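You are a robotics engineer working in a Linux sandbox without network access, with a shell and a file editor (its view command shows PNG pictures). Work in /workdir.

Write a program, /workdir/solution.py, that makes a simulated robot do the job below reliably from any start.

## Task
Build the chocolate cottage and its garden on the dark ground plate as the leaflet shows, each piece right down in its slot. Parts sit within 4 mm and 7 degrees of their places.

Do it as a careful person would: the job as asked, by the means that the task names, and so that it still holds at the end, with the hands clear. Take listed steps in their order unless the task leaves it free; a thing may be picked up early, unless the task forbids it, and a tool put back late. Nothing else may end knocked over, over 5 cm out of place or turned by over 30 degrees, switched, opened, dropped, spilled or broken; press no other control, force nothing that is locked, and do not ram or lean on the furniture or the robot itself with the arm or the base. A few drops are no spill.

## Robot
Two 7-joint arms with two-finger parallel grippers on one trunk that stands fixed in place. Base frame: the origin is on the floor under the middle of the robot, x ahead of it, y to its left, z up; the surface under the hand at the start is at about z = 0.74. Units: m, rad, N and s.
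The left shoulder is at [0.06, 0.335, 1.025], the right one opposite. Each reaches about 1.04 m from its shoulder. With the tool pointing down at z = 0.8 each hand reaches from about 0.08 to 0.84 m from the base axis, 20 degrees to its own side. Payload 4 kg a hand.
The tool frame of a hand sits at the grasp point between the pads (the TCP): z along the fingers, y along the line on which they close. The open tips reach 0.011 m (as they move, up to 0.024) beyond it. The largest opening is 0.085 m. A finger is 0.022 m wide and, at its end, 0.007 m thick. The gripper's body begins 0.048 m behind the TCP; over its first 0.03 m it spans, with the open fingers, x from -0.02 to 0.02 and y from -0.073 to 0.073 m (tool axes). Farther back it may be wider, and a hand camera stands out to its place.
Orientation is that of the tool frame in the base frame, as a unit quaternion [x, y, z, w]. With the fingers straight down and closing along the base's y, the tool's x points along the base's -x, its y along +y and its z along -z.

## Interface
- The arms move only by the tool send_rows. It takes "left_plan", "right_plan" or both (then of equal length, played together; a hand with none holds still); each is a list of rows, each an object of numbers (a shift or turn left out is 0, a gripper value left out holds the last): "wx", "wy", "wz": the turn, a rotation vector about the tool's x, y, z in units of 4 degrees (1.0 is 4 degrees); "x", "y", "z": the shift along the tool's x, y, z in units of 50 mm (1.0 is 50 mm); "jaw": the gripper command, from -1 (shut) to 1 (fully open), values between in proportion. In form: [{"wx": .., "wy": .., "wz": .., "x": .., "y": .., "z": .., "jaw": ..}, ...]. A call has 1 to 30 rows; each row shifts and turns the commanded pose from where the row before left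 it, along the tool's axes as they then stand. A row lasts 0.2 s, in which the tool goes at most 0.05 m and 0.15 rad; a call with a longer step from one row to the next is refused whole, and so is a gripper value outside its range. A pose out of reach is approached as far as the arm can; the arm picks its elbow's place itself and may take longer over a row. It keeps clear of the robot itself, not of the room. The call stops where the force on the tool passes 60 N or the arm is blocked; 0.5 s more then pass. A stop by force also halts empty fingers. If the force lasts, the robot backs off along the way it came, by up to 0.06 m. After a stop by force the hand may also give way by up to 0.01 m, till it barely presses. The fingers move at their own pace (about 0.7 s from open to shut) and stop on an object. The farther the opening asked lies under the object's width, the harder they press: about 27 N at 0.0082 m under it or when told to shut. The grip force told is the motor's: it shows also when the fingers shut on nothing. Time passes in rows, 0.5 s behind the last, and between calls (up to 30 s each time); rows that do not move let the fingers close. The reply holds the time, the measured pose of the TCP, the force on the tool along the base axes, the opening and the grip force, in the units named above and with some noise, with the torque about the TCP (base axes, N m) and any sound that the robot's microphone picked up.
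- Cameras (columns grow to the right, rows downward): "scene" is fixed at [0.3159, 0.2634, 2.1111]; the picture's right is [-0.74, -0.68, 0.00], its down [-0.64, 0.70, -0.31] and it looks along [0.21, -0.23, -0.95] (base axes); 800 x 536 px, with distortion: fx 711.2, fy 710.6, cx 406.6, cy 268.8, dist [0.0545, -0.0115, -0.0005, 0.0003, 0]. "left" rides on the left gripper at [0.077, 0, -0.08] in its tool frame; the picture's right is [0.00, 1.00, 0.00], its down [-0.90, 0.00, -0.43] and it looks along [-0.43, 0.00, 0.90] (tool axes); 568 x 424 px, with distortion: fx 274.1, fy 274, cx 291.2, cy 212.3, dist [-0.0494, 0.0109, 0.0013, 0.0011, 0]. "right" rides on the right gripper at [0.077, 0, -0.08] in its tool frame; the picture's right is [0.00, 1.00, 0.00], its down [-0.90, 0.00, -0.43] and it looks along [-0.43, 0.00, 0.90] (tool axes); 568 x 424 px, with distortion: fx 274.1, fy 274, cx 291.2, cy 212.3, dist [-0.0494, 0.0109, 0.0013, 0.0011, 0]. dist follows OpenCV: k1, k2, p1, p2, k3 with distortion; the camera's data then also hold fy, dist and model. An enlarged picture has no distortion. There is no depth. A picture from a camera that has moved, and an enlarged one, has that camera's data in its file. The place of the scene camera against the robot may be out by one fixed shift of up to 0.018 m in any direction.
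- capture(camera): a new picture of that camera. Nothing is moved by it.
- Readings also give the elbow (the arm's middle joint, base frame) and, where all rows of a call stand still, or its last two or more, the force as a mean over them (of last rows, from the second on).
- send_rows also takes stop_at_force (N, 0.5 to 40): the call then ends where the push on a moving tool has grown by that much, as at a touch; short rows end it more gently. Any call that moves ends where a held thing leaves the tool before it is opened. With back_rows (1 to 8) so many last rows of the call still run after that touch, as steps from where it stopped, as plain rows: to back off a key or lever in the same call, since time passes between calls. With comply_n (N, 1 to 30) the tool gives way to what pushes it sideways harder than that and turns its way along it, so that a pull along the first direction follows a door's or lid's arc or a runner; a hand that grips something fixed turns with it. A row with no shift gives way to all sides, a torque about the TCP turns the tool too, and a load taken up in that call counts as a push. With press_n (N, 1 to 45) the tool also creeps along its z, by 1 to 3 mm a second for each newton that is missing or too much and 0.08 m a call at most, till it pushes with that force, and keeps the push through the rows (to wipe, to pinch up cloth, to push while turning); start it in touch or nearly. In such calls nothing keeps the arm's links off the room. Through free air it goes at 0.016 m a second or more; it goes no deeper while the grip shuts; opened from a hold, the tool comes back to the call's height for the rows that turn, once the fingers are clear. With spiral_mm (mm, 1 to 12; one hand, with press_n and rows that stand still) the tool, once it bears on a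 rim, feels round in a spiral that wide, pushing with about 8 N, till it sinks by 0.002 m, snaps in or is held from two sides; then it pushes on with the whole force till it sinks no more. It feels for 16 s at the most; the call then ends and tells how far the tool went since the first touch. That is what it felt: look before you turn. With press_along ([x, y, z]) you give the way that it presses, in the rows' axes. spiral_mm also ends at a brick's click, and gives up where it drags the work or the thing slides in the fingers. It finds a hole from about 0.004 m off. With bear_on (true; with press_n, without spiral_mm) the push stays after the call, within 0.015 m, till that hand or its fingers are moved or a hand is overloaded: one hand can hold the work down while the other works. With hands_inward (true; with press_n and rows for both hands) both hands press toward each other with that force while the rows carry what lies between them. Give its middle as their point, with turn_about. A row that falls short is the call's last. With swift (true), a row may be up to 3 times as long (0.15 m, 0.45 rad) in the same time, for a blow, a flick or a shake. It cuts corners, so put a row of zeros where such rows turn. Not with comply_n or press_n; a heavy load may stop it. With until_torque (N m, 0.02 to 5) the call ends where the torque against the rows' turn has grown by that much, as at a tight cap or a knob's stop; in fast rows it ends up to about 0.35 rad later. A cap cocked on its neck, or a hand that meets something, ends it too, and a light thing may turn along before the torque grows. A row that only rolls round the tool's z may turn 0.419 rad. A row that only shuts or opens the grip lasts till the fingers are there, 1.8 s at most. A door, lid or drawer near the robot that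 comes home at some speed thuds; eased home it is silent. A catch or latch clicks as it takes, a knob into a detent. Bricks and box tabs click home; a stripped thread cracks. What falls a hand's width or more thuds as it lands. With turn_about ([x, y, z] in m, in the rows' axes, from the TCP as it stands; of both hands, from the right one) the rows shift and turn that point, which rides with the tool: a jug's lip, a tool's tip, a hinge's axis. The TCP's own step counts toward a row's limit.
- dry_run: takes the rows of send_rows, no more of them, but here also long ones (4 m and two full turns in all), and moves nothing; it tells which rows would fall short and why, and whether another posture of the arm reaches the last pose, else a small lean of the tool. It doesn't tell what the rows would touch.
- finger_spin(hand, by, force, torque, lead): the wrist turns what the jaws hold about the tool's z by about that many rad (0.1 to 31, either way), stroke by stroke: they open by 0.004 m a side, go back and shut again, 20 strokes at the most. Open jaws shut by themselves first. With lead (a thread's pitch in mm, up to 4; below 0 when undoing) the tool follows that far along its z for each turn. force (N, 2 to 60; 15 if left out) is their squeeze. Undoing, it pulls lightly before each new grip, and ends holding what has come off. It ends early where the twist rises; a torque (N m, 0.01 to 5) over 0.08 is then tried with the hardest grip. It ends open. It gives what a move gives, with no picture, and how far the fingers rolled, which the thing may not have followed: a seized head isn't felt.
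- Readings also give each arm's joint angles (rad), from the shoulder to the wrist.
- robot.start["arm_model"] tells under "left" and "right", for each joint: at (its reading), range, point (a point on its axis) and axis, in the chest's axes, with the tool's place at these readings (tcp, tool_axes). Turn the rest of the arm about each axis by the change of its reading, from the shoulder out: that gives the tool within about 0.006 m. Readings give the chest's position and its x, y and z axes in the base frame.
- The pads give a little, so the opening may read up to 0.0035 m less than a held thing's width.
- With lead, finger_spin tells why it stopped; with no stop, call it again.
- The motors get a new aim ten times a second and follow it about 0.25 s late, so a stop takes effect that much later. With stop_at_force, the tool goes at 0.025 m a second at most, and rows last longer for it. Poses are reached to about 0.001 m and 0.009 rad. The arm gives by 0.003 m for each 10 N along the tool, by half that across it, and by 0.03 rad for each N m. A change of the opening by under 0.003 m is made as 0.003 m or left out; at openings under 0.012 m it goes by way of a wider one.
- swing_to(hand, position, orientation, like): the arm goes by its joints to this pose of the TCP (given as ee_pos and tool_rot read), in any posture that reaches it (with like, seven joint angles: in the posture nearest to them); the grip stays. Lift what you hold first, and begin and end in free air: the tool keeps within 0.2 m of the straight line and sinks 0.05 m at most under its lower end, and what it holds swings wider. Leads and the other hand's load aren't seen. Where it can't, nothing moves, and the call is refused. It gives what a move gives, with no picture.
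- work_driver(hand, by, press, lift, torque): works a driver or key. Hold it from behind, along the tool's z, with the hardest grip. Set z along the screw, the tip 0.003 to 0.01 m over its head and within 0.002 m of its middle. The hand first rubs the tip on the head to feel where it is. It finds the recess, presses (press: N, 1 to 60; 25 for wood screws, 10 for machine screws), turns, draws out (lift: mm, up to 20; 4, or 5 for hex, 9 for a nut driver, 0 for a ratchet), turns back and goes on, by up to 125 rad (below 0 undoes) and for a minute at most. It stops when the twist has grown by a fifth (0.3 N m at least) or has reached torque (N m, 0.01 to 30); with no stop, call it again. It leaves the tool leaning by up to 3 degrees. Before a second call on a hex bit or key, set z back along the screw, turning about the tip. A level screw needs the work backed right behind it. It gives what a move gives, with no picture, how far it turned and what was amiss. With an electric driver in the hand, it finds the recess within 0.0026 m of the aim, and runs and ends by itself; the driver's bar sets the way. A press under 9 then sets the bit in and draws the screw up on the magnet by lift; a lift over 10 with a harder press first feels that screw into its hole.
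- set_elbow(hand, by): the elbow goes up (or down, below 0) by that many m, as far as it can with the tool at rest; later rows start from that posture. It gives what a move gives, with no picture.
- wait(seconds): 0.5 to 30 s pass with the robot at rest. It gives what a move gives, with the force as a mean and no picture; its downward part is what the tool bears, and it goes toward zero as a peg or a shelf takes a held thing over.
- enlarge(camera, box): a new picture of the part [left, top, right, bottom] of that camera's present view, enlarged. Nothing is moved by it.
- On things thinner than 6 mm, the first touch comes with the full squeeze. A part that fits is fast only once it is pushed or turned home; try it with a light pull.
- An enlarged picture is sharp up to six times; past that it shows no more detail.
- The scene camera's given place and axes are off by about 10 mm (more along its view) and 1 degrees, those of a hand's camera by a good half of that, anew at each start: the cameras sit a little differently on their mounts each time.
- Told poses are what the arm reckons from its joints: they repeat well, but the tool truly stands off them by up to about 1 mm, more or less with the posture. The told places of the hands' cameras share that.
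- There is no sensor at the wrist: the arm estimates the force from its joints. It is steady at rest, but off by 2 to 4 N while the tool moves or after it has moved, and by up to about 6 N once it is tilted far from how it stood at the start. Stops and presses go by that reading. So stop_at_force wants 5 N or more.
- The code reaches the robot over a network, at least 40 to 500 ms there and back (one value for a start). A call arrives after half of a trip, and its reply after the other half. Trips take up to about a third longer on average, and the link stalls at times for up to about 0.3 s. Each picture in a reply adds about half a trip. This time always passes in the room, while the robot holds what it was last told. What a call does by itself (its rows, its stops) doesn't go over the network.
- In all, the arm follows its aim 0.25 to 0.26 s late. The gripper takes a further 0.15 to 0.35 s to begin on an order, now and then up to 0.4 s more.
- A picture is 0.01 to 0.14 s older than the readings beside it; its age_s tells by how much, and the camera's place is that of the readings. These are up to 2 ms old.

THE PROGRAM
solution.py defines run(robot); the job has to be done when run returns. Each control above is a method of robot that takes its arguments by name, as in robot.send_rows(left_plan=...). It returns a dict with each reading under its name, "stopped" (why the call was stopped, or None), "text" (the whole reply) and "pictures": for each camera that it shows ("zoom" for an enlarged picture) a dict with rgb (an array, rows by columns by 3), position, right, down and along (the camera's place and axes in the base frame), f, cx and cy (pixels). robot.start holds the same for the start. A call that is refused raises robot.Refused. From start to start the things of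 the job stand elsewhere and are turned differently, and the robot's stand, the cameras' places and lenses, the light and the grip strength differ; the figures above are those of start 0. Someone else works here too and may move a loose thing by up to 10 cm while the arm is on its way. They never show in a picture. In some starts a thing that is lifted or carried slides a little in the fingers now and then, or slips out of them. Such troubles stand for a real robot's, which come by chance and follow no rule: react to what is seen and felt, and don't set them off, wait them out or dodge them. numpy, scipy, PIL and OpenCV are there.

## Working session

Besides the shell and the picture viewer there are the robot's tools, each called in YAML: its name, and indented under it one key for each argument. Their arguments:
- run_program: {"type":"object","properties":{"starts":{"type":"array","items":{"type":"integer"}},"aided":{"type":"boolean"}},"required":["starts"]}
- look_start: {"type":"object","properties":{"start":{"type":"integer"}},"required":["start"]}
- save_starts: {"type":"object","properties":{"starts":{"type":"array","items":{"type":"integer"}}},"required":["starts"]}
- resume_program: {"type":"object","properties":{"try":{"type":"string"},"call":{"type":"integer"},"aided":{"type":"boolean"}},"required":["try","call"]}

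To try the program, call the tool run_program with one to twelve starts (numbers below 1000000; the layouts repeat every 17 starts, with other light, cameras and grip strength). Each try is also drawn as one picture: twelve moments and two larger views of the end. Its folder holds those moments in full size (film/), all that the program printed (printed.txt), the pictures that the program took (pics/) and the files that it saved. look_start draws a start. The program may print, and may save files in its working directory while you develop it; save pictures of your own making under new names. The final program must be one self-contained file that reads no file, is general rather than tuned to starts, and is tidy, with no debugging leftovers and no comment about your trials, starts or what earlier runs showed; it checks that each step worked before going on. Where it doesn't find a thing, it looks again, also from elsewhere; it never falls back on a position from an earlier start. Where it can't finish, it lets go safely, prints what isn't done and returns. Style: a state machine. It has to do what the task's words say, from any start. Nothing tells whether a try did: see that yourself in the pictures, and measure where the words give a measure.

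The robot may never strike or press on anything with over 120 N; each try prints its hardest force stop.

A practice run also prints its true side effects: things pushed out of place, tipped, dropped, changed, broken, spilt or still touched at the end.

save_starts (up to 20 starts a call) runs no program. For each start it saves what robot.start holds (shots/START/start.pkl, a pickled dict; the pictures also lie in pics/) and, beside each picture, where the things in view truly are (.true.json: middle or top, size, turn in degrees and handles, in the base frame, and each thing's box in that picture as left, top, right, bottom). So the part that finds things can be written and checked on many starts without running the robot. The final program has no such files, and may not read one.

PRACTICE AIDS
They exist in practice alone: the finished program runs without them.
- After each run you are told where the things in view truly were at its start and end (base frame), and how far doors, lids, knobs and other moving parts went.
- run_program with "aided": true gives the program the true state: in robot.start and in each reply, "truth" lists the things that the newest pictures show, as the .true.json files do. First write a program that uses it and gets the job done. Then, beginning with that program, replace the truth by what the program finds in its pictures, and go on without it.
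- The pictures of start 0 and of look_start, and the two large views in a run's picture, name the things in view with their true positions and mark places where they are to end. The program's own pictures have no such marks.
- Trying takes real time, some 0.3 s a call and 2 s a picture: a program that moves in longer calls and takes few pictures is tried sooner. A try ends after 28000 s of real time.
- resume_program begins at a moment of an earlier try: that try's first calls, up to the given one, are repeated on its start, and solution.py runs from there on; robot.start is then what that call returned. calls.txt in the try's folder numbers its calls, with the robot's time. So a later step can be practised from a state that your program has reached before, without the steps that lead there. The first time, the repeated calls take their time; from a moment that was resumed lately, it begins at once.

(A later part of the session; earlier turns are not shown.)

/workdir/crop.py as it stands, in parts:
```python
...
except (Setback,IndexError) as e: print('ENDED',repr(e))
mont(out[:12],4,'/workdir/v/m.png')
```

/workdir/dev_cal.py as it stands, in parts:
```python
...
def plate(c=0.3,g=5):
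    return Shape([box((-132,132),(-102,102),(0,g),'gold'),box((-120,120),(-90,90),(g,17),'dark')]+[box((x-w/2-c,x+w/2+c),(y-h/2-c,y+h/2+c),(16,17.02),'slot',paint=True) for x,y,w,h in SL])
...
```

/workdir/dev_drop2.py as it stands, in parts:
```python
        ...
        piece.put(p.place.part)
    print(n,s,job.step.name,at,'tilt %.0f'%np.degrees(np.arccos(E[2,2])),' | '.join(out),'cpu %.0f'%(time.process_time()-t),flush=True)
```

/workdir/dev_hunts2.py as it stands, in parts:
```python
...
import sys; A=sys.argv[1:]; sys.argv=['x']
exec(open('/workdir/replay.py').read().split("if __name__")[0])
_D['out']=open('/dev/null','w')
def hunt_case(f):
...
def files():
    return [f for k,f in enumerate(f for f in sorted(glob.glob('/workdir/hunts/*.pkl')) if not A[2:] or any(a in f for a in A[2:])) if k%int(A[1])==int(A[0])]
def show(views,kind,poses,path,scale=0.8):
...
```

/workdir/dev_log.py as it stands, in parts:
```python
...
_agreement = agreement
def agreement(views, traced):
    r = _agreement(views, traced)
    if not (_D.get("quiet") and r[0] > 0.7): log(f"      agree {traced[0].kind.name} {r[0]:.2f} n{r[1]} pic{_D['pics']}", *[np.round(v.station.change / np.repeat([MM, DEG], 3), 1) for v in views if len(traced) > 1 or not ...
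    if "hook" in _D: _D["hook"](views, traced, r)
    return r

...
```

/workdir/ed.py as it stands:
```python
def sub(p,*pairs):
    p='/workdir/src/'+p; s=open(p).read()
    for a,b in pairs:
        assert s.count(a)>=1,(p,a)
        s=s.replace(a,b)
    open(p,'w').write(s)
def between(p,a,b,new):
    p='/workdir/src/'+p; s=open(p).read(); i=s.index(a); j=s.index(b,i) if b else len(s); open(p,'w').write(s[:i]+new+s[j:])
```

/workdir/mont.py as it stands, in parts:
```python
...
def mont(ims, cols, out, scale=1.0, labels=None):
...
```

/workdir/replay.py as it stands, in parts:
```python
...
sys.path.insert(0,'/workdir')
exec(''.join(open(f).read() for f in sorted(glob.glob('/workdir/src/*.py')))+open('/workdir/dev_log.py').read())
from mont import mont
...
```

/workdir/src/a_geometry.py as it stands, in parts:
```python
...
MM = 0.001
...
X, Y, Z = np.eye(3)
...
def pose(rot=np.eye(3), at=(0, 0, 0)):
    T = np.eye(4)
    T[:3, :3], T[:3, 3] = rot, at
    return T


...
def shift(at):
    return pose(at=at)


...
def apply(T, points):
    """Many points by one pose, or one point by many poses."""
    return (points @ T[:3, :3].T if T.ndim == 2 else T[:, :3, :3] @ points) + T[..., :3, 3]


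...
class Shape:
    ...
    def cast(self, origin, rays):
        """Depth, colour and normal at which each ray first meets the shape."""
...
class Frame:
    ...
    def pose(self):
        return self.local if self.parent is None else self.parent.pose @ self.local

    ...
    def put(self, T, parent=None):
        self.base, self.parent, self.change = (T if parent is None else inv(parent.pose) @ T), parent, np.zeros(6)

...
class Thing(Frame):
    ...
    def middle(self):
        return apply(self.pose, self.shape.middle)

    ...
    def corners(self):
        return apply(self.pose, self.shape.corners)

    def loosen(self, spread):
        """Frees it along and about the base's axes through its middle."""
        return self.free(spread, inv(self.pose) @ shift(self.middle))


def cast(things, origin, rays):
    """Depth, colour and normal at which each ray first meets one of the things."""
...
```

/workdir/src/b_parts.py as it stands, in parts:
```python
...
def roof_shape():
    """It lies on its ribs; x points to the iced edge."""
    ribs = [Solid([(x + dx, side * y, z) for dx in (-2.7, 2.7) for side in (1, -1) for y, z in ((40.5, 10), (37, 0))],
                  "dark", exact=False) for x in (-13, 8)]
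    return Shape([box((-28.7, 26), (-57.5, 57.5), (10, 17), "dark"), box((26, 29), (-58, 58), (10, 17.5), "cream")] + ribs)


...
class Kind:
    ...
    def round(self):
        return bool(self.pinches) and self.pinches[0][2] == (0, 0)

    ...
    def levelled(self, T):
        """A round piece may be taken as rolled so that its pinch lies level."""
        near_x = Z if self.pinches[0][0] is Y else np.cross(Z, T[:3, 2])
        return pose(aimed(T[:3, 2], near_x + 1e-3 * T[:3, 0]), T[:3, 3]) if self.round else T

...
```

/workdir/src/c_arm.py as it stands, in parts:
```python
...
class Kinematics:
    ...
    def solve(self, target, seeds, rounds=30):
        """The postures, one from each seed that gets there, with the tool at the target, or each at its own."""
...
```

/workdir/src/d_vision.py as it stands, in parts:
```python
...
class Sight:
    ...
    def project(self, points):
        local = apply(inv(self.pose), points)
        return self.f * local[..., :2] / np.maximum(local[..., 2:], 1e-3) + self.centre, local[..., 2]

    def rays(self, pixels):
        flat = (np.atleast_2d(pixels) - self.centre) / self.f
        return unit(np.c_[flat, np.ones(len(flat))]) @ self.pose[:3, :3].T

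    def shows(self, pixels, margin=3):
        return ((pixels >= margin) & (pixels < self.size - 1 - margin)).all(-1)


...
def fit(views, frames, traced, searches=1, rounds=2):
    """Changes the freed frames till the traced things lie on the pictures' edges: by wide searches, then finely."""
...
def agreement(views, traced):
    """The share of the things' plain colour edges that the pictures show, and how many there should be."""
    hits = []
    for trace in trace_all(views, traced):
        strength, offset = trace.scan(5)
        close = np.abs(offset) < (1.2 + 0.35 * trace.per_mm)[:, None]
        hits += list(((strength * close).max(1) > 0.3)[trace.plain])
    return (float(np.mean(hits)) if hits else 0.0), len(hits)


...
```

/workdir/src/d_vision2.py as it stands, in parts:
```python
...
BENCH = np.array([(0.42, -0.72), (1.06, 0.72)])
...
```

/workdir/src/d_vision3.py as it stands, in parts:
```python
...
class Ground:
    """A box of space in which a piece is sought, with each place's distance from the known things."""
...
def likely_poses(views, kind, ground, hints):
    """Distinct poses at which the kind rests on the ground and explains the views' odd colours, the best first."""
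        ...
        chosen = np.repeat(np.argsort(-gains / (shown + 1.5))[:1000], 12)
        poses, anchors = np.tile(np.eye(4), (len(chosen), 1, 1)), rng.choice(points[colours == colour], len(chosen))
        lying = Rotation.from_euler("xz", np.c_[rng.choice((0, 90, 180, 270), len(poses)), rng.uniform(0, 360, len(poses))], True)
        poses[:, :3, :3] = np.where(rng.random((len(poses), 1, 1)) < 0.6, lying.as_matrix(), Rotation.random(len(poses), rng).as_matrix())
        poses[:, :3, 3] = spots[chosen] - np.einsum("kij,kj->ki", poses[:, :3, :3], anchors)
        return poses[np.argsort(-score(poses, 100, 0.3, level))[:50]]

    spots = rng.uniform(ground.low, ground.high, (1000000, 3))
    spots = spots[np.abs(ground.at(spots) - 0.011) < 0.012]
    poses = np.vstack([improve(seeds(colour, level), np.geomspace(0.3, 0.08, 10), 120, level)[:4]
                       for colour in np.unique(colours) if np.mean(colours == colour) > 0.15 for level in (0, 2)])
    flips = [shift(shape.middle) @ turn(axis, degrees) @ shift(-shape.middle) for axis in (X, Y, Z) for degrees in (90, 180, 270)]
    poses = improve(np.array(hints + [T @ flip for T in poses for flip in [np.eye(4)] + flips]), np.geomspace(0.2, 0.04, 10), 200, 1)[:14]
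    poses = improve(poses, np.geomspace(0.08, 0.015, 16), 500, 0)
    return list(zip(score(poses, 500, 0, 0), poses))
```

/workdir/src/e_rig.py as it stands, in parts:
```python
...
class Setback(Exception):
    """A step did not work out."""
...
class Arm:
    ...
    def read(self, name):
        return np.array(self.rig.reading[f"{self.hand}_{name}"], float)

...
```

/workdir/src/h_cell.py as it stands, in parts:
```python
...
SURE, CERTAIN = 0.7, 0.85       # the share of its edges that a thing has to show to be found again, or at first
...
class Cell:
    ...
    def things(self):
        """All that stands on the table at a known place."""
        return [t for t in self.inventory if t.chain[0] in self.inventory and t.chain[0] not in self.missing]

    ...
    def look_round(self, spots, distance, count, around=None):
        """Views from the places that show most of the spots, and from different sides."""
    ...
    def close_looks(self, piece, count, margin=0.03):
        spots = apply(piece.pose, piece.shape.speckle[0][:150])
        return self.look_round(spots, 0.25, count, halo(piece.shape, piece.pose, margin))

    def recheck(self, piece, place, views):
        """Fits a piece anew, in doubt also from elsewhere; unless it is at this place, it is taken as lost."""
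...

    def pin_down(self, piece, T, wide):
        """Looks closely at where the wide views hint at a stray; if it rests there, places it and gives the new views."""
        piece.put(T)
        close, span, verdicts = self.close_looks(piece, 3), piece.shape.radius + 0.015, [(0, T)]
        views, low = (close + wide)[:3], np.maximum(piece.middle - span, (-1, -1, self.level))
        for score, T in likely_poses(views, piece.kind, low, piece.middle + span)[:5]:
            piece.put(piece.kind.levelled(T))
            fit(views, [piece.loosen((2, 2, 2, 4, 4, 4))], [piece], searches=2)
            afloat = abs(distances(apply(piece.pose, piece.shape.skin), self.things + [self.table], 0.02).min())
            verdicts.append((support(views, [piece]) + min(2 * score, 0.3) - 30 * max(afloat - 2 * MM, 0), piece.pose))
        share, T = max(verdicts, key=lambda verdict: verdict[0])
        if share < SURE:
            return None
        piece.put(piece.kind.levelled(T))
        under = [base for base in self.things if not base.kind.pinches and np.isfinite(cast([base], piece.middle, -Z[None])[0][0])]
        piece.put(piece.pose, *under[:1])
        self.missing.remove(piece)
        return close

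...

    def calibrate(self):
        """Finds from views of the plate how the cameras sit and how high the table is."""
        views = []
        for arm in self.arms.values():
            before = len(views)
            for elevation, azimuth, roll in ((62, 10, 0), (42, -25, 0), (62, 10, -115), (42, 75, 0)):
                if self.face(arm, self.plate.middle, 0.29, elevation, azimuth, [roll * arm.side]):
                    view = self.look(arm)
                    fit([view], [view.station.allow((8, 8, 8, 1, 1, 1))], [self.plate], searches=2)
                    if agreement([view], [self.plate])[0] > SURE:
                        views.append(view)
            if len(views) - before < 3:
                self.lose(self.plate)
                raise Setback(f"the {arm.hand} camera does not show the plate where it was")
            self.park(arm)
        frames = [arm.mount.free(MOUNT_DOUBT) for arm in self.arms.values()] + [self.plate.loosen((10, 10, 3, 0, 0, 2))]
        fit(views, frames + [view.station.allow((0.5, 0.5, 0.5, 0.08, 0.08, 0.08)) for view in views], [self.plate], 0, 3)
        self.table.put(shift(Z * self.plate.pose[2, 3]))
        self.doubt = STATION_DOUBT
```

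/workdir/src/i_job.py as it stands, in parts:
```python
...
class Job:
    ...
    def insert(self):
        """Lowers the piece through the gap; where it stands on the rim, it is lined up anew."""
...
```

```bash
cd /workdir; cat > /tmp/e5.py <<'EOF'
import sys; sys.path.insert(0,'/workdir')
from ed import *
between('h_cell.py','    def pin_down(','    def calibrate(','''    def pin_down(self, piece, views):
        """Places a stray if the views show it resting about where it is thought to be."""
        span, verdicts = piece.shape.radius + 0.015, []
        ground = Ground(self.things + [self.table], np.maximum(piece.middle - span, (-1, -1, self.level)), piece.middle + span, piece.shape)
        for score, T in likely_poses(views, piece.kind, ground, [piece.pose])[:5]:
            piece.put(piece.kind.levelled(T))
            fit(views, [piece.loosen((2, 2, 2, 4, 4, 4))], [piece], searches=2)
            unrest = ground.unrest(piece.pose[None])[0]
            verdicts.append((support(views, [piece]) + min(2 * score, 0.3) - 30 * max(unrest - 2 * MM, 0), piece.pose))
        share, T = max(verdicts, key=lambda verdict: verdict[0])
        piece.put(piece.kind.levelled(T))
        if share > SURE:
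            under = [base for base in self.things if not base.kind.pinches and np.isfinite(cast([base], piece.middle, -Z[None])[0][0])]
            piece.put(piece.pose, *under[:1])
            self.missing.remove(piece)
        return share > SURE

    def hints(self, piece, views, place):
        """Poses round this place, apart from each other, at which the views may show a stray; the leaflet's prints count least."""
        back, found, apart = self.plate.corners[:, 0].max() + 0.03, [], []
        for near, far, worth in ((max(place[0] - 0.2, BENCH[0, 0]), back, 1), (back, place[0] + 0.2, 0.2)):
            if far > near + 0.02 and len(views) > 1:
                low, high = np.array([near, place[1] - 0.2, self.level]), np.array([far, place[1] + 0.2, self.floor])
                ground = Ground(self.things + [self.table], low, high, piece.shape)
                found += [(score * worth, T) for score, T in likely_poses(views, piece.kind, ground, [piece.pose])]
        for score, T in sorted(found, key=lambda entry: -entry[0]):
            if score > 0.007 and all(np.linalg.norm(apply(T - old, piece.shape.middle)) > 0.03 for old in apart):
                apart.append(T)
        return apart[:3]

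    def hunt(self, piece):
        """Finds a stray however it lies, beginning where it was last, and makes sure of the pieces near it."""
        last, before = np.clip(piece.middle[:2], *BENCH + [(0.14, 0.1), (-0.2, -0.1)]), piece.pose
        places = sorted(product((0.6, 0.8), np.arange(-0.48, 0.49, 0.24)), key=lambda place: np.linalg.norm(place - last))
        for place in [last, *np.array(places)]:
            spots = np.array([(*place + step, self.level + 0.02) for step in product(np.linspace(-0.13, 0.13, 11), repeat=2)])
            views = self.look_round(spots, 0.32, 4)
            for T in self.hints(piece, views, place):
                piece.put(T)
                views = self.close_looks(piece, 3) + views
                if self.pin_down(piece, views[:3]):
                    for view in views:
                        view.things.append(piece)
                    for thing in self.things:
                        if thing.kind.pinches and thing is not piece and cdist([thing.middle[:2]], [last, piece.middle[:2]]).min() < 0.13:
                            self.recheck(thing, thing.pose, views)
                    return
            piece.put(before)
        raise Setback(f"the {piece.kind.name} is not found")

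''')
EOF
python3 /tmp/e5.py
cat > /tmp/t33.py <<'EOF'
exec(open('/workdir/dev_hunts2.py').read())
_sup=support; SUP=[]
def support(v,t):
    r=_sup(v,t); SUP.append((r,t[0].middle)); return r
for f in files():
    d,cell,piece,views=hunt_case(f); t0=time.process_time()
    if not d['true']: continue
    true=np.array(d['true']['centre']); out=[]
    zs=[v for v in views if v.zoom]
    good=[v for v in zs if v.shows(v.project(true)[0],100)][:3]
    sets=[('z',good if len(good)==3 else views[:3],true+(0.01,-0.008,0.003))]
    bad=[v for v in zs if not v.shows(v.project(true)[0],-50)][:3]
    if len(bad)==3:
        # a ghost that was looked at: meet the optical axes
        M=sum(np.eye(3)-np.outer(r,r) for v in bad for r in v.rays(v.size/2)); b=sum((np.eye(3)-np.outer(r,r))@v.pose[:3,3] for v in bad for r in v.rays(v.size/2))
        sets.append(('ghost',bad,np.linalg.solve(M,b)))
    for name,vs,at in sets:
        piece.put(shift(at-piece.shape.middle)); cell.missing=[piece]; SUP.clear()
        if at[2]<0.7 or at[2]>0.9: continue
        ok=cell.pin_down(piece,vs); g=min(SUP,key=lambda s:np.linalg.norm(s[1]-piece.middle))
        out.append(f"{name if name!='z' or len(good)==3 else 'w'} {'OK' if ok else '--'} sup {g[0]:.2f} err {np.linalg.norm(piece.middle-true)/MM:.1f} tilt {np.degrees(np.arccos(piece.pose[2,2])):.0f}/{d['true']['tilt']}")
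        if len(files())==1: show(vs,piece.kind,[piece.pose],f'/workdir/v/m{name[0]}.png',0.9)
    print(f.split('start')[1][:-4].ljust(7),piece.kind.name[:10].ljust(10),' | '.join(out),'cpu %.0f'%(time.process_time()-t0),flush=True)
EOF
export OMP_NUM_THREADS=1; python3 /tmp/t33.py 0 2 > /tmp/a.txt 2>&1 & python3 /tmp/t33.py 1 2 > /tmp/b.txt 2>&1; wait; cat /tmp/a.txt /tmp/b.txt | sort
```

```text
    ok=cell.pin_down(piece,vs); g=min(SUP,key=lambda s:np.linalg.norm(s[1]-piece.middle))
  File "/tmp/t33.py", line 20, in <module>
  File "<string>", line 1096, in improve
  File "<string>", line 1117, in likely_poses
  File "<string>", line 2159, in pin_down
25_155  fence      z OK sup 0.99 err 1.5 tilt 1/0 cpu 6
26_82   roof       z OK sup 0.98 err 1.1 tilt 1/0 cpu 9
28_108  wafer roll z OK sup 0.97 err 1.1 tilt 90/90 cpu 12
28_115  wafer roll z OK sup 0.99 err 0.9 tilt 90/90 cpu 12
29_160  fence      z OK sup 0.98 err 1.0 tilt 1/0 cpu 5
29_38   side wall  z OK sup 0.99 err 1.4 tilt 0/0 cpu 11
33_125  wafer roll z OK sup 0.86 err 1.3 tilt 90/90 cpu 6
33_162  toadstool  z OK sup 0.96 err 1.0 tilt 169/-1 cpu 5
33_69   roof       z OK sup 0.95 err 0.2 tilt 2/2 cpu 11
34_69   roof       w OK sup 0.97 err 1.1 tilt 1/0 | ghost -- sup 0.43 err 233.0 tilt 17/0 cpu 23
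35_101  chimney to z OK sup 0.99 err 0.9 tilt 90/-1 cpu 4
35_129  toadstool  w -- sup 0.50 err 3.6 tilt 4/0 | ghost -- sup 0.16 err 222.8 tilt 134/0 cpu 10
35_82   roof       z OK sup 0.96 err 1.0 tilt 1/0 cpu 10
36_72   roof       z OK sup 0.91 err 9.8 tilt 144/35 cpu 13
36_94   roof       w OK sup 1.00 err 1.1 tilt 0/0 | ghost -- sup 0.49 err 385.3 tilt 97/0 cpu 19
37_68   roof       z OK sup 0.97 err 1.6 tilt 156/156 cpu 11
38_110  chimney to z OK sup 0.92 err 0.8 tilt 89/-1 | ghost OK sup 0.43 err 216.1 tilt 148/-1 cpu 9
38_138  toadstool  w -- sup 0.50 err 1.9 tilt 20/23 | ghost -- sup 0.15 err 245.0 tilt 105/23 cpu 9
38_163  toadstool  z OK sup 0.97 err 1.6 tilt 0/-1 cpu 4
38_73   gable      z OK sup 0.97 err 0.7 tilt 4/4 cpu 11
39_7    gable      z OK sup 0.91 err 1.1 tilt 8/8 cpu 8
40_69   roof       w OK sup 0.98 err 1.0 tilt 2/0 | ghost -- sup 0.41 err 328.3 tilt 18/0 cpu 18
40_77   gable      z OK sup 0.86 err 1.0 tilt 4/4 cpu 9
Traceback (most recent call last):
ValueError: cannot reshape array of size 0 into shape (0,newaxis)
```

```bash
cd /workdir; cat > /tmp/e6.py <<'EOF'
import sys; sys.path.insert(0,'/workdir')
from ed import *
sub('d_vision3.py',('''    spots = spots[np.abs(ground.at(spots) - 0.011) < 0.012]
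''','''    spots = spots[np.argsort(np.abs(ground.at(spots) - 0.01))[:200000]]
'''))
EOF
python3 /tmp/e6.py; sed -i 's/r=_sup(v,t); SUP.append((r,t\[0\].middle)); return r/r=_sup(v,t); SUP.append((r,t[0].middle))\n    if len(files())==1: print("   ",round(r,2),t[0].middle*1000,np.degrees(np.arccos(t[0].pose[2,2])).round(),agreement(v,t))\n    return r/' /tmp/t33.py
cat >> /tmp/t33.py <<'EOF'
EOF
python3 - <<'EOF'
s=open('/tmp/t33.py').read()
s=s.replace("for f in files():","""_lp=likely_poses
def likely_poses(v,k,g,h):
    r=_lp(v,k,g,h)
    if len(files())==1:
        for s,T in r[:7]: print('  cand %.3f'%s,apply(T,k.shape.middle)*1000,np.degrees(np.arccos(T[2,2])).round(),'unrest %.1f'%(g.unrest(T[None])[0]/MM))
    return r
for f in files():""",1)
open('/tmp/t33.py','w').write(s)
EOF
OMP_NUM_THREADS=1 python3 /tmp/t33.py 0 1 36_72
```

```text
  cand 0.177 [721.33 -31.52 825.49] 41.0 unrest 0.0
  cand 0.146 [721.58 -24.34 835.32] 145.0 unrest 0.0
  cand 0.125 [739.73 -30.68 826.06] 43.0 unrest 0.0
  cand 0.094 [715.81 -33.83 825.47] 115.0 unrest 2.4
  cand 0.089 [708.4  -32.4  825.57] 41.0 unrest 2.3
  cand 0.070 [738.86 -26.97 828.03] 126.0 unrest 2.3
  cand 0.076 [722.35 -28.56 823.95] 42.0 unrest 0.3
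    0.89 [720.77 -29.49 827.93] 35.0 (0.8892215568862275, 334)
    0.91 [720.36 -24.06 835.48] 144.0 (0.9126016260162602, 492)
    0.6 [740.89 -27.76 827.98] 34.0 (0.5994550408719346, 367)
    0.63 [717.61 -33.28 827.04] 120.0 (0.6336633663366337, 404)
    0.68 [708.85 -30.39 828.  ] 34.0 (0.6777777777777778, 360)
36_72   roof       z OK sup 0.91 err 9.8 tilt 144/35 cpu 12
```

View /workdir/v/mz.png

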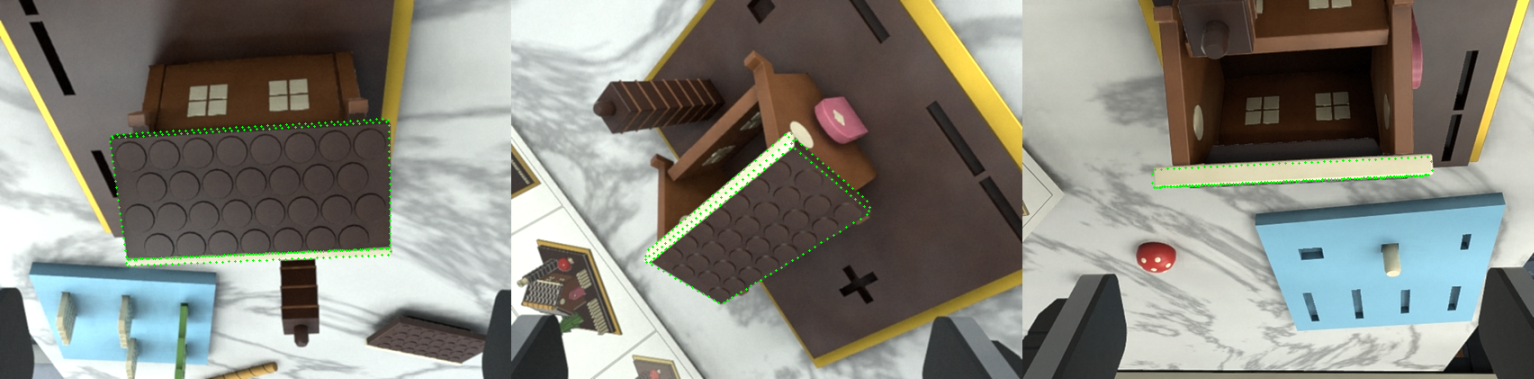

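```bash
cd /workdir; cat > /tmp/e7.py <<'EOF'
import sys; sys.path.insert(0,'/workdir')
from ed import *
between('h_cell.py','        for score, T in likely_poses(views, piece.kind, ground, [piece.pose])[:5]:','    def hints(','''        options = likely_poses(views, piece.kind, ground, [piece.pose])[:5]
        for score, T in options:
            piece.put(piece.kind.levelled(T))
            fit(views, [piece.loosen((2, 2, 2, 4, 4, 4))], [piece], searches=2)
            share = support(views, [piece]) - 30 * max(ground.unrest(piece.pose[None])[0] - 2 * MM, 0)
            verdicts.append((share + 0.5 * score / max(options[0][0], 0.05), share, piece.pose))
        _, share, T = max(verdicts, key=lambda verdict: verdict[0])
        if share < SURE - 0.05:
            return False
        piece.put(piece.kind.levelled(T))
        under = [base for base in self.things if not base.kind.pinches and np.isfinite(cast([base], piece.middle, -Z[None])[0][0])]
        piece.put(piece.pose, *under[:1])
        self.missing.remove(piece)
        return True

''')
EOF
python3 /tmp/e7.py
export OMP_NUM_THREADS=1; python3 /tmp/t33.py 0 2 > /tmp/a.txt 2>&1 & python3 /tmp/t33.py 1 2 > /tmp/b.txt 2>&1; wait; cat /tmp/a.txt /tmp/b.txt | sort | sed 's/cpu.*//; s/ghost -- \(sup [0-9.]*\).*/gh \1/' | paste - -
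```

```text
25_155  fence      z OK sup 0.99 err 1.5 tilt 1/0 	26_82   roof       z OK sup 0.98 err 1.1 tilt 1/0 
28_108  wafer roll z OK sup 0.95 err 1.1 tilt 90/90 	28_115  wafer roll z OK sup 0.99 err 0.9 tilt 90/90 
29_160  fence      z OK sup 0.98 err 1.0 tilt 1/0 	29_38   side wall  z OK sup 0.98 err 1.4 tilt 0/0 
33_110  chimney to w -- sup 0.25 err 0.5 tilt 92/-1 | gh sup 0.36	33_125  wafer roll z OK sup 0.85 err 1.3 tilt 90/90 
33_139  toadstool  z OK sup 0.99 err 0.4 tilt 33/33 	33_162  toadstool  z OK sup 0.95 err 1.0 tilt 169/-1 
33_178  upper tree z OK sup 0.86 err 1.1 tilt 78/79 	33_69   roof       z OK sup 0.95 err 0.2 tilt 2/2 
33_91   roof       z OK sup 0.94 err 0.5 tilt 1/0 	34_69   roof       w -- sup 0.10 err 49.9 tilt 25/0 | gh sup 0.26
34_75   roof       w OK sup 0.93 err 1.5 tilt 0/0 | gh sup 0.42	35_101  chimney to z OK sup 0.99 err 0.9 tilt 90/-1 
35_115  wafer roll z OK sup 0.92 err 1.7 tilt 90/90 	35_129  toadstool  w -- sup 0.45 err 3.6 tilt 175/0 | gh sup 0.45
35_68   roof       w OK sup 0.94 err 9.6 tilt 151/28 | gh sup 0.39	35_82   roof       z OK sup 0.96 err 1.0 tilt 1/0 
36_102  roof       w -- sup 0.10 err 89.1 tilt 40/0 	36_72   roof       z OK sup 0.89 err 1.3 tilt 35/35 
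36_86   roof       z OK sup 1.00 err 0.4 tilt 1/0 	36_94   roof       w OK sup 1.00 err 4.9 tilt 167/0 | gh sup 0.25
36_99   roof       w -- sup 0.15 err 88.4 tilt 115/0 	37_68   roof       z OK sup 0.97 err 1.6 tilt 156/156 
37_79   gable      w OK sup 0.90 err 2.8 tilt 5/4 | gh sup 0.23	38_110  chimney to z OK sup 0.89 err 0.8 tilt 91/-1 | gh sup 0.48
38_124  wafer roll z OK sup 0.91 err 1.9 tilt 90/90 	38_138  toadstool  w -- sup 0.45 err 3.0 tilt 161/23 | gh sup 0.15
38_141  toadstool  w -- sup 0.45 err 0.6 tilt 149/23 | gh sup 0.27	38_163  toadstool  z OK sup 0.95 err 1.6 tilt 1/-1 
38_178  upper tree z OK sup 0.95 err 2.1 tilt 90/90 	38_71   roof       z OK sup 0.98 err 0.7 tilt 1/0 
38_73   gable      z OK sup 0.97 err 0.7 tilt 4/4 	38_91   roof       z OK sup 0.98 err 1.5 tilt 0/0 
39_7    gable      z OK sup 0.91 err 1.1 tilt 8/8 	39_81   roof       z OK sup 0.94 err 0.9 tilt 39/39 
40_69   roof       w OK sup 0.98 err 1.0 tilt 2/0 | gh sup 0.27	40_75   roof       w OK sup 0.96 err 1.1 tilt 2/0 | gh sup 0.15
40_77   gable      z OK sup 0.87 err 1.0 tilt 5/4 	40_79   gable      z OK sup 0.94 err 0.6 tilt 8/8 
```

```bash
cd /workdir; cat > /tmp/t34.py <<'EOF'
exec(open('/workdir/dev_hunts2.py').read())
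ims=[]
for f in files():
    d,cell,piece,views=hunt_case(f); true=np.array(d['true']['centre'])
    vs=[v for v in views if v.zoom and v.shows(v.project(true)[0],100)][:3]
    piece.put(shift(true-piece.shape.middle)); cell.pin_down(piece,vs)
    for v in vs:
        im=cv2.resize(np.clip(v.rgb*2.2,0,255).astype(np.uint8)[...,::-1],None,fx=1.5,fy=1.5,interpolation=cv2.INTER_CUBIC)
        for s in piece.shape.solids[2:]:
            for p in v.project(apply(piece.pose,s.points))[0]: cv2.circle(im,tuple(np.rint(p*1.5+0.25).astype(int)),2,(0,255,0),-1)
        c=(v.project(true)[0]*1.5).astype(int); x0,y0=np.clip(c-(260,220),0,np.array(im.shape[1::-1])-(520,440)); ims.append(im[y0:y0+440,x0:x0+520])
mont(ims,3,'/workdir/v/m.png',1)
EOF
OMP_NUM_THREADS=1 python3 /tmp/t34.py 0 1 37_68 38_71
```

```text
(no output)
```

View /workdir/v/m.png

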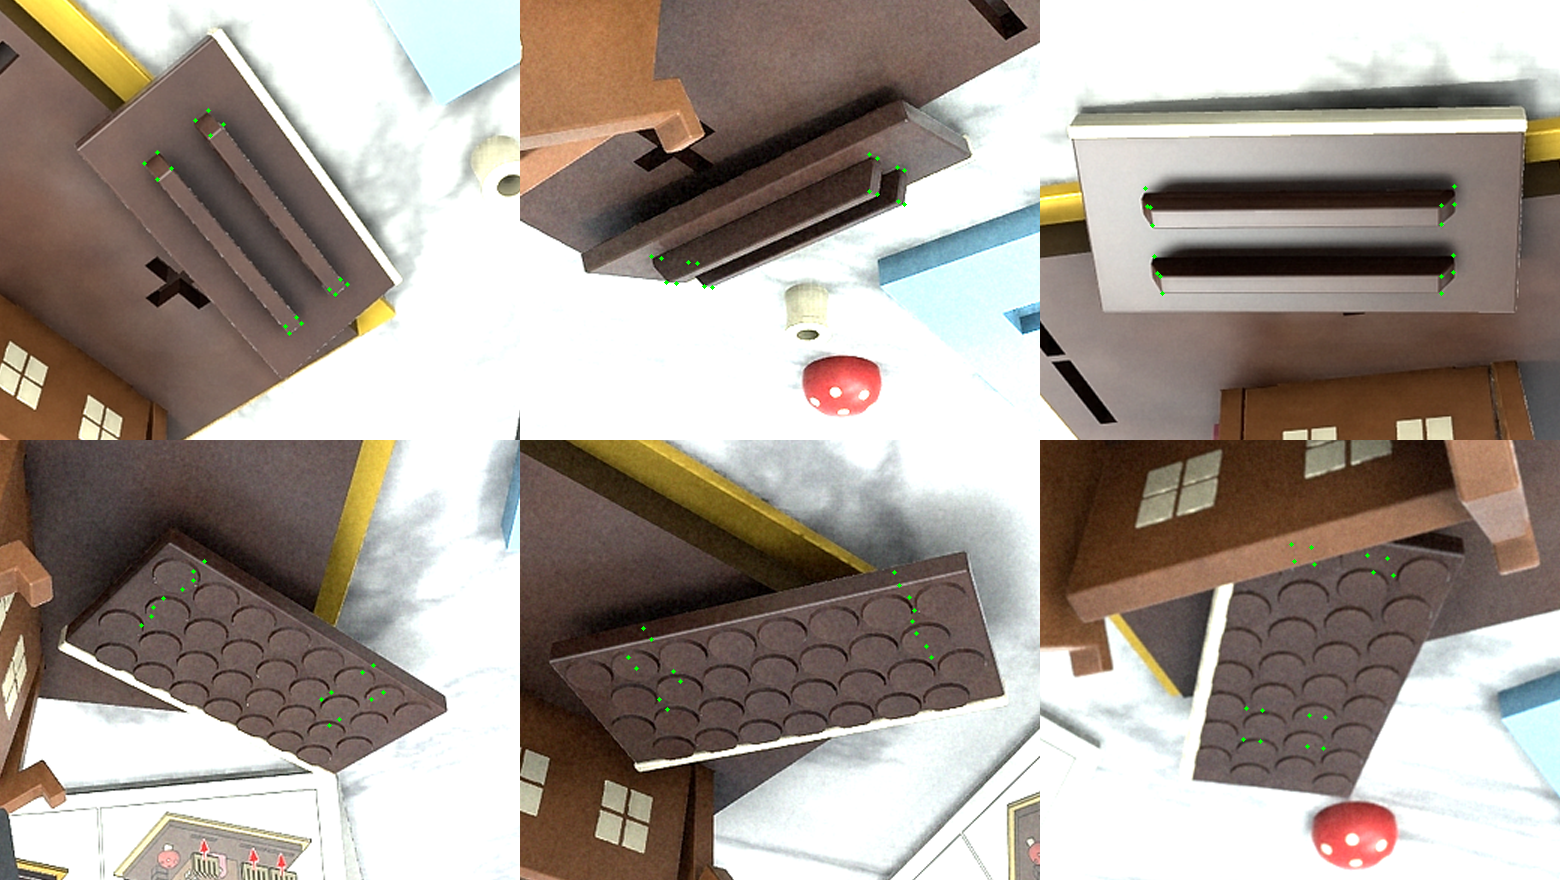

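```bash
cd /workdir; for st in $(grep -E "^== [0-9]+ ALIGN \[(right|left) roof" runs/018_start25/log.txt | awk '{print $2}'); do OMP_NUM_THREADS=1 python3 replay.py 018_start25 $st 2 2>&1 | grep -E "MEASURE|agree roof"; done > /tmp/before.txt
cat > /tmp/e8.py <<'EOF'
import sys; sys.path.insert(0,'/workdir')
from ed import *
sub('b_parts.py',('''for y, z in ((40.5, 10), (37, 0))],
                  "dark", exact=False) for x in (-13, 8)]''','''for y, z in ((40.5, 10), (37, 0))], "dark")
            for x in (-13, 8)]'''))
sub('d_vision.py',('''def agreement(views, traced):
    """The share of the things' plain colour edges that the pictures show, and how many there should be."""''','''def agreement(views, traced, plain=True):
    """The share of the things' plain colour edges, or else of the others, that the pictures show, and how many there should be."""'''),
("hits += list(((strength * close).max(1) > 0.3)[trace.plain])","hits += list(((strength * close).max(1) > (0.3 if plain else 0.15))[trace.plain == plain])"))
sub('h_cell.py',('''            verdicts.append((share + 0.5 * score / max(options[0][0], 0.05), share, piece.pose))
''','''            hints = agreement(views, [piece], plain=False)[0] + score / max(options[0][0], 0.1)
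            verdicts.append((share + 0.5 * hints, share, piece.pose))
'''))
s=open('/workdir/dev_log.py').read()
s=s.replace('''def agreement(views, traced):
    r = _agreement(views, traced)
''','''def agreement(views, traced, plain=True):
    r = _agreement(views, traced, plain)
    if not plain: return r
''')
open('/workdir/dev_log.py','w').write(s)
EOF
python3 /tmp/e8.py;  for st in $(grep -E "^== [0-9]+ ALIGN \[(right|left) roof" runs/018_start25/log.txt | awk '{print $2}'); do OMP_NUM_THREADS=1 python3 replay.py 018_start25 $st 2 2>&1 | grep -E "MEASURE|agree roof"; done > /tmp/after.txt; paste /tmp/before.txt /tmp/after.txt | sed 's/  */ /g; s/inhand[^M]*plate \[[^]]*\]//g' | cut -c1-200
sed -i 's/agreement(v,t))/agreement(v,t),agreement(v,t,False))/' /tmp/t33.py
for c in 36_94 35_68 36_72 37_68; do OMP_NUM_THREADS=1 python3 /tmp/t33.py 0 1 $c | head -12 | cut -c1-150; done
```

```text
 agree roof 0.73 n233 pic116	 agree roof 0.82 n267 pic116
 agree roof 0.84 n249 pic116	 agree roof 0.85 n269 pic116
 agree roof 0.83 n248 pic116	 agree roof 0.92 n264 pic116
 agree roof 0.89 n247 pic116	 MEASURE h 17.2 stray 0.88 off [-11.5 -0.28 12.76 -0.36 0.04 0.01] 
 MEASURE h 17.1 stray 0.68 off [-11.34 -0.26 12.83 -0.17 0.16 0.1 ] 	 agree roof 0.72 n232 pic118
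 agree roof 0.79 n185 pic118	 agree roof 0.76 n235 pic118
 agree roof 0.80 n188 pic118	 agree roof 0.78 n222 pic118
 agree roof 0.86 n188 pic118	 agree roof 0.80 n220 pic118
 agree roof 0.79 n187 pic118	 agree roof 0.78 n217 pic118
 MEASURE h 0.4 stray 1.16 off [-1.09 -0.05 -0.36 0.02 0.35 0.04] 	 agree roof 0.79 n216 pic118
 agree roof 0.93 n193 pic129	 agree roof 0.10 n181 pic118
 agree roof 0.91 n194 pic129	 agree roof 0.72 n220 pic118
 MEASURE h 18.0 stray 1.14 off [-10.83 0.17 14.33 0.05 -0.26 0.22] 	 agree roof 0.83 n232 pic118
 agree roof 0.99 n160 pic131	 MEASURE h 0.2 stray 1.36 off [-1.08 -0.04 -0.59 -0.25 0.35 -0.1 ] 
 agree roof 0.99 n157 pic131	 agree roof 0.93 n193 pic129
 MEASURE h 1.0 stray 1.11 off [ 0.16 -0.08 1.32 0.13 -0.25 0.22] 	 agree roof 0.91 n194 pic129
	 MEASURE h 18.0 stray 1.14 off [-10.83 0.17 14.33 0.05 -0.26 0.22] 
	 agree roof 0.99 n160 pic131
	 agree roof 0.99 n157 pic131
	 MEASURE h 1.0 stray 1.11 off [ 0.16 -0.08 1.32 0.13 -0.25 0.22] 
  cand 0.059 [706.02  36.78 769.48] 167.0 unrest 0.3
  cand 0.041 [705.54  36.74 766.76] 1.0 unrest 0.5
  cand 0.040 [694.57  36.08 766.2 ] 2.0 unrest 0.3
  cand 0.012 [698.92  42.24 753.48] 29.0 unrest 6.4
  cand 0.003 [685.22  26.2  754.49] 15.0 unrest 6.7
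  cand 0.003 [704.66  26.93 766.26] 24.0 unrest 4.2
  cand 0.003 [716.94  27.73 760.87] 163.0 unrest 6.7
    1.0 [705.18  38.08 770.31] 166.0 (1.0, 75) (0.4975845410628019, 207)
    1.0 [704.94  37.93 766.14] 0.0 (1.0, 46) (0.8316831683168316, 101)
    0.87 [695.55  37.02 766.19] 0.0 (0.8666666666666667, 45) (0.6203703703703703, 108)
    0.94 [699.34  43.59 754.19] 30.0 (0.9393939393939394, 66) (0.5897435897435898, 39)
    0.88 [685.31  24.92 756.76] 11.0 (0.8846153846153846, 26) (0.2911392405063291, 79)
  cand 0.089 [687.9   51.94 788.05] 147.0 unrest 0.1
  cand 0.070 [689.59  49.53 783.58] 27.0 unrest 1.0
  cand 0.042 [698.58  40.83 784.14] 132.0 unrest 3.4
  cand 0.006 [690.78  16.52 773.77] 92.0 unrest 6.7
  cand 0.005 [704.44  14.84 774.46] 86.0 unrest 6.3
  cand 0.005 [731.34  51.25 795.8 ] 112.0 unrest 5.9
  cand 0.004 [709.12   9.26 776.09] 90.0 unrest 6.7
    0.86 [688.65  51.3  790.73] 149.0 (0.8584070796460177, 113) (0.5854341736694678, 357)
    0.96 [690.88  48.44 784.39] 28.0 (0.9615384615384616, 104) (0.9337748344370861, 151)
    0.72 [698.5   41.45 785.71] 130.0 (0.7238805970149254, 134) (0.5353159851301115, 269)
    0.46 [691.39  15.4  774.8 ] 88.0 (0.46153846153846156, 91) (0.27586206896551724, 87)
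    0.42 [704.63  12.62 776.39] 91.0 (0.42424242424242425, 33) (0.3125, 176)
  cand 0.177 [721.33 -31.52 825.49] 41.0 unrest 0.0
  cand 0.146 [721.58 -24.34 835.32] 145.0 unrest 0.0
  cand 0.125 [739.73 -30.68 826.06] 43.0 unrest 0.0
  cand 0.094 [715.81 -33.83 825.47] 115.0 unrest 2.4
  cand 0.089 [708.4  -32.4  825.57] 41.0 unrest 2.3
  cand 0.070 [738.86 -26.97 828.03] 126.0 unrest 2.3
  cand 0.076 [722.35 -28.56 823.95] 42.0 unrest 0.3
    0.95 [720.78 -29.64 827.8 ] 34.0 (0.9502762430939227, 362) (0.9285714285714286, 266)
    0.87 [720.35 -24.07 835.49] 144.0 (0.8677536231884058, 552) (0.3890063424947146, 473)
    0.56 [737.65 -27.92 827.97] 34.0 (0.5597826086956522, 368) (0.7950819672131147, 244)
    0.62 [717.57 -33.35 826.97] 120.0 (0.6192560175054704, 457) (0.24343675417661098, 419)
    0.69 [708.89 -30.52 827.91] 34.0 (0.6873385012919897, 387) (0.7755102040816326, 245)
  cand 0.119 [728.46  76.12 760.47] 164.0 unrest 0.8
  cand 0.102 [726.93  73.82 757.75] 33.0 unrest 0.3
  cand 0.068 [726.38  76.93 759.27] 12.0 unrest 1.7
  cand 0.067 [733.48  68.53 764.8 ] 163.0 unrest 0.0
  cand 0.029 [717.22  81.46 752.97] 21.0 unrest 4.2
  cand 0.031 [727.12  85.09 753.61] 3.0 unrest 1.7
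  cand 0.025 [725.52  83.79 755.18] 39.0 unrest 4.2
    0.98 [727.45  77.58 763.18] 156.0 (0.9792387543252595, 289) (0.8688046647230321, 686)
    0.95 [728.29  73.56 754.12] 25.0 (0.9508928571428571, 224) (0.7767857142857143, 336)
    0.95 [728.23  73.6  754.06] 24.0 (0.9508928571428571, 224) (0.7916666666666666, 336)
    0.98 [727.48  77.57 763.18] 156.0 (0.9793103448275862, 290) (0.8688046647230321, 686)
    0.32 [719.62  83.02 752.41] 19.0 (0.31545741324921134, 317) (0.36363636363636365, 121)
```

```bash
cd /workdir; ls; wc -l src/*.py; cat build.py; cat ed.py
```

```text
build.py
cal0.pkl
crop.py
dev_cal.py
dev_core.py
dev_drop.py
dev_drop2.py
dev_find.py
dev_hunts.py
dev_hunts2.py
dev_ident.py
dev_inject.py
dev_log.py
dev_m1.py
dev_m2.py
dev_m3.py
dev_m4.py
dev_pad.py
dev_plan.py
dev_plan2.py
dev_rect.py
dev_route.py
ed.py
exp1.py
exp2.py
exp3.py
exp_head.py
hunts
lg.py
lib0.py
mont.py
old
pics
rect.py
replay.py
runs
shots
sm.py
solution.py
src
start0
tl.py
truth.py
v
vw.py
   307 src/a_geometry.py
   277 src/b_parts.py
    95 src/c_arm.py
   212 src/d_vision.py
   102 src/d_vision2.py
   129 src/d_vision3.py
   217 src/e_rig.py
   254 src/f_plan.py
   107 src/f_plan2.py
   149 src/g_route.py
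   377 src/h_cell.py
   374 src/i_job.py
  2600 total
"""build.py [extra files...]: concatenates src/*.py (+ dev trailers) into solution.py"""
import sys,glob
text=''.join(open(f).read() for f in sorted(glob.glob('/workdir/src/*.py')))
for f in sys.argv[1:]: text+='\n\n'+open(f).read()
open('/workdir/solution.py','w').write(text); print(len(text.splitlines()),'lines')
def sub(p,*pairs):
    p='/workdir/src/'+p; s=open(p).read()
    for a,b in pairs:
        assert s.count(a)>=1,(p,a)
        s=s.replace(a,b)
    open(p,'w').write(s)
def between(p,a,b,new):
    p='/workdir/src/'+p; s=open(p).read(); i=s.index(a); j=s.index(b,i) if b else len(s); open(p,'w').write(s[:i]+new+s[j:])
```

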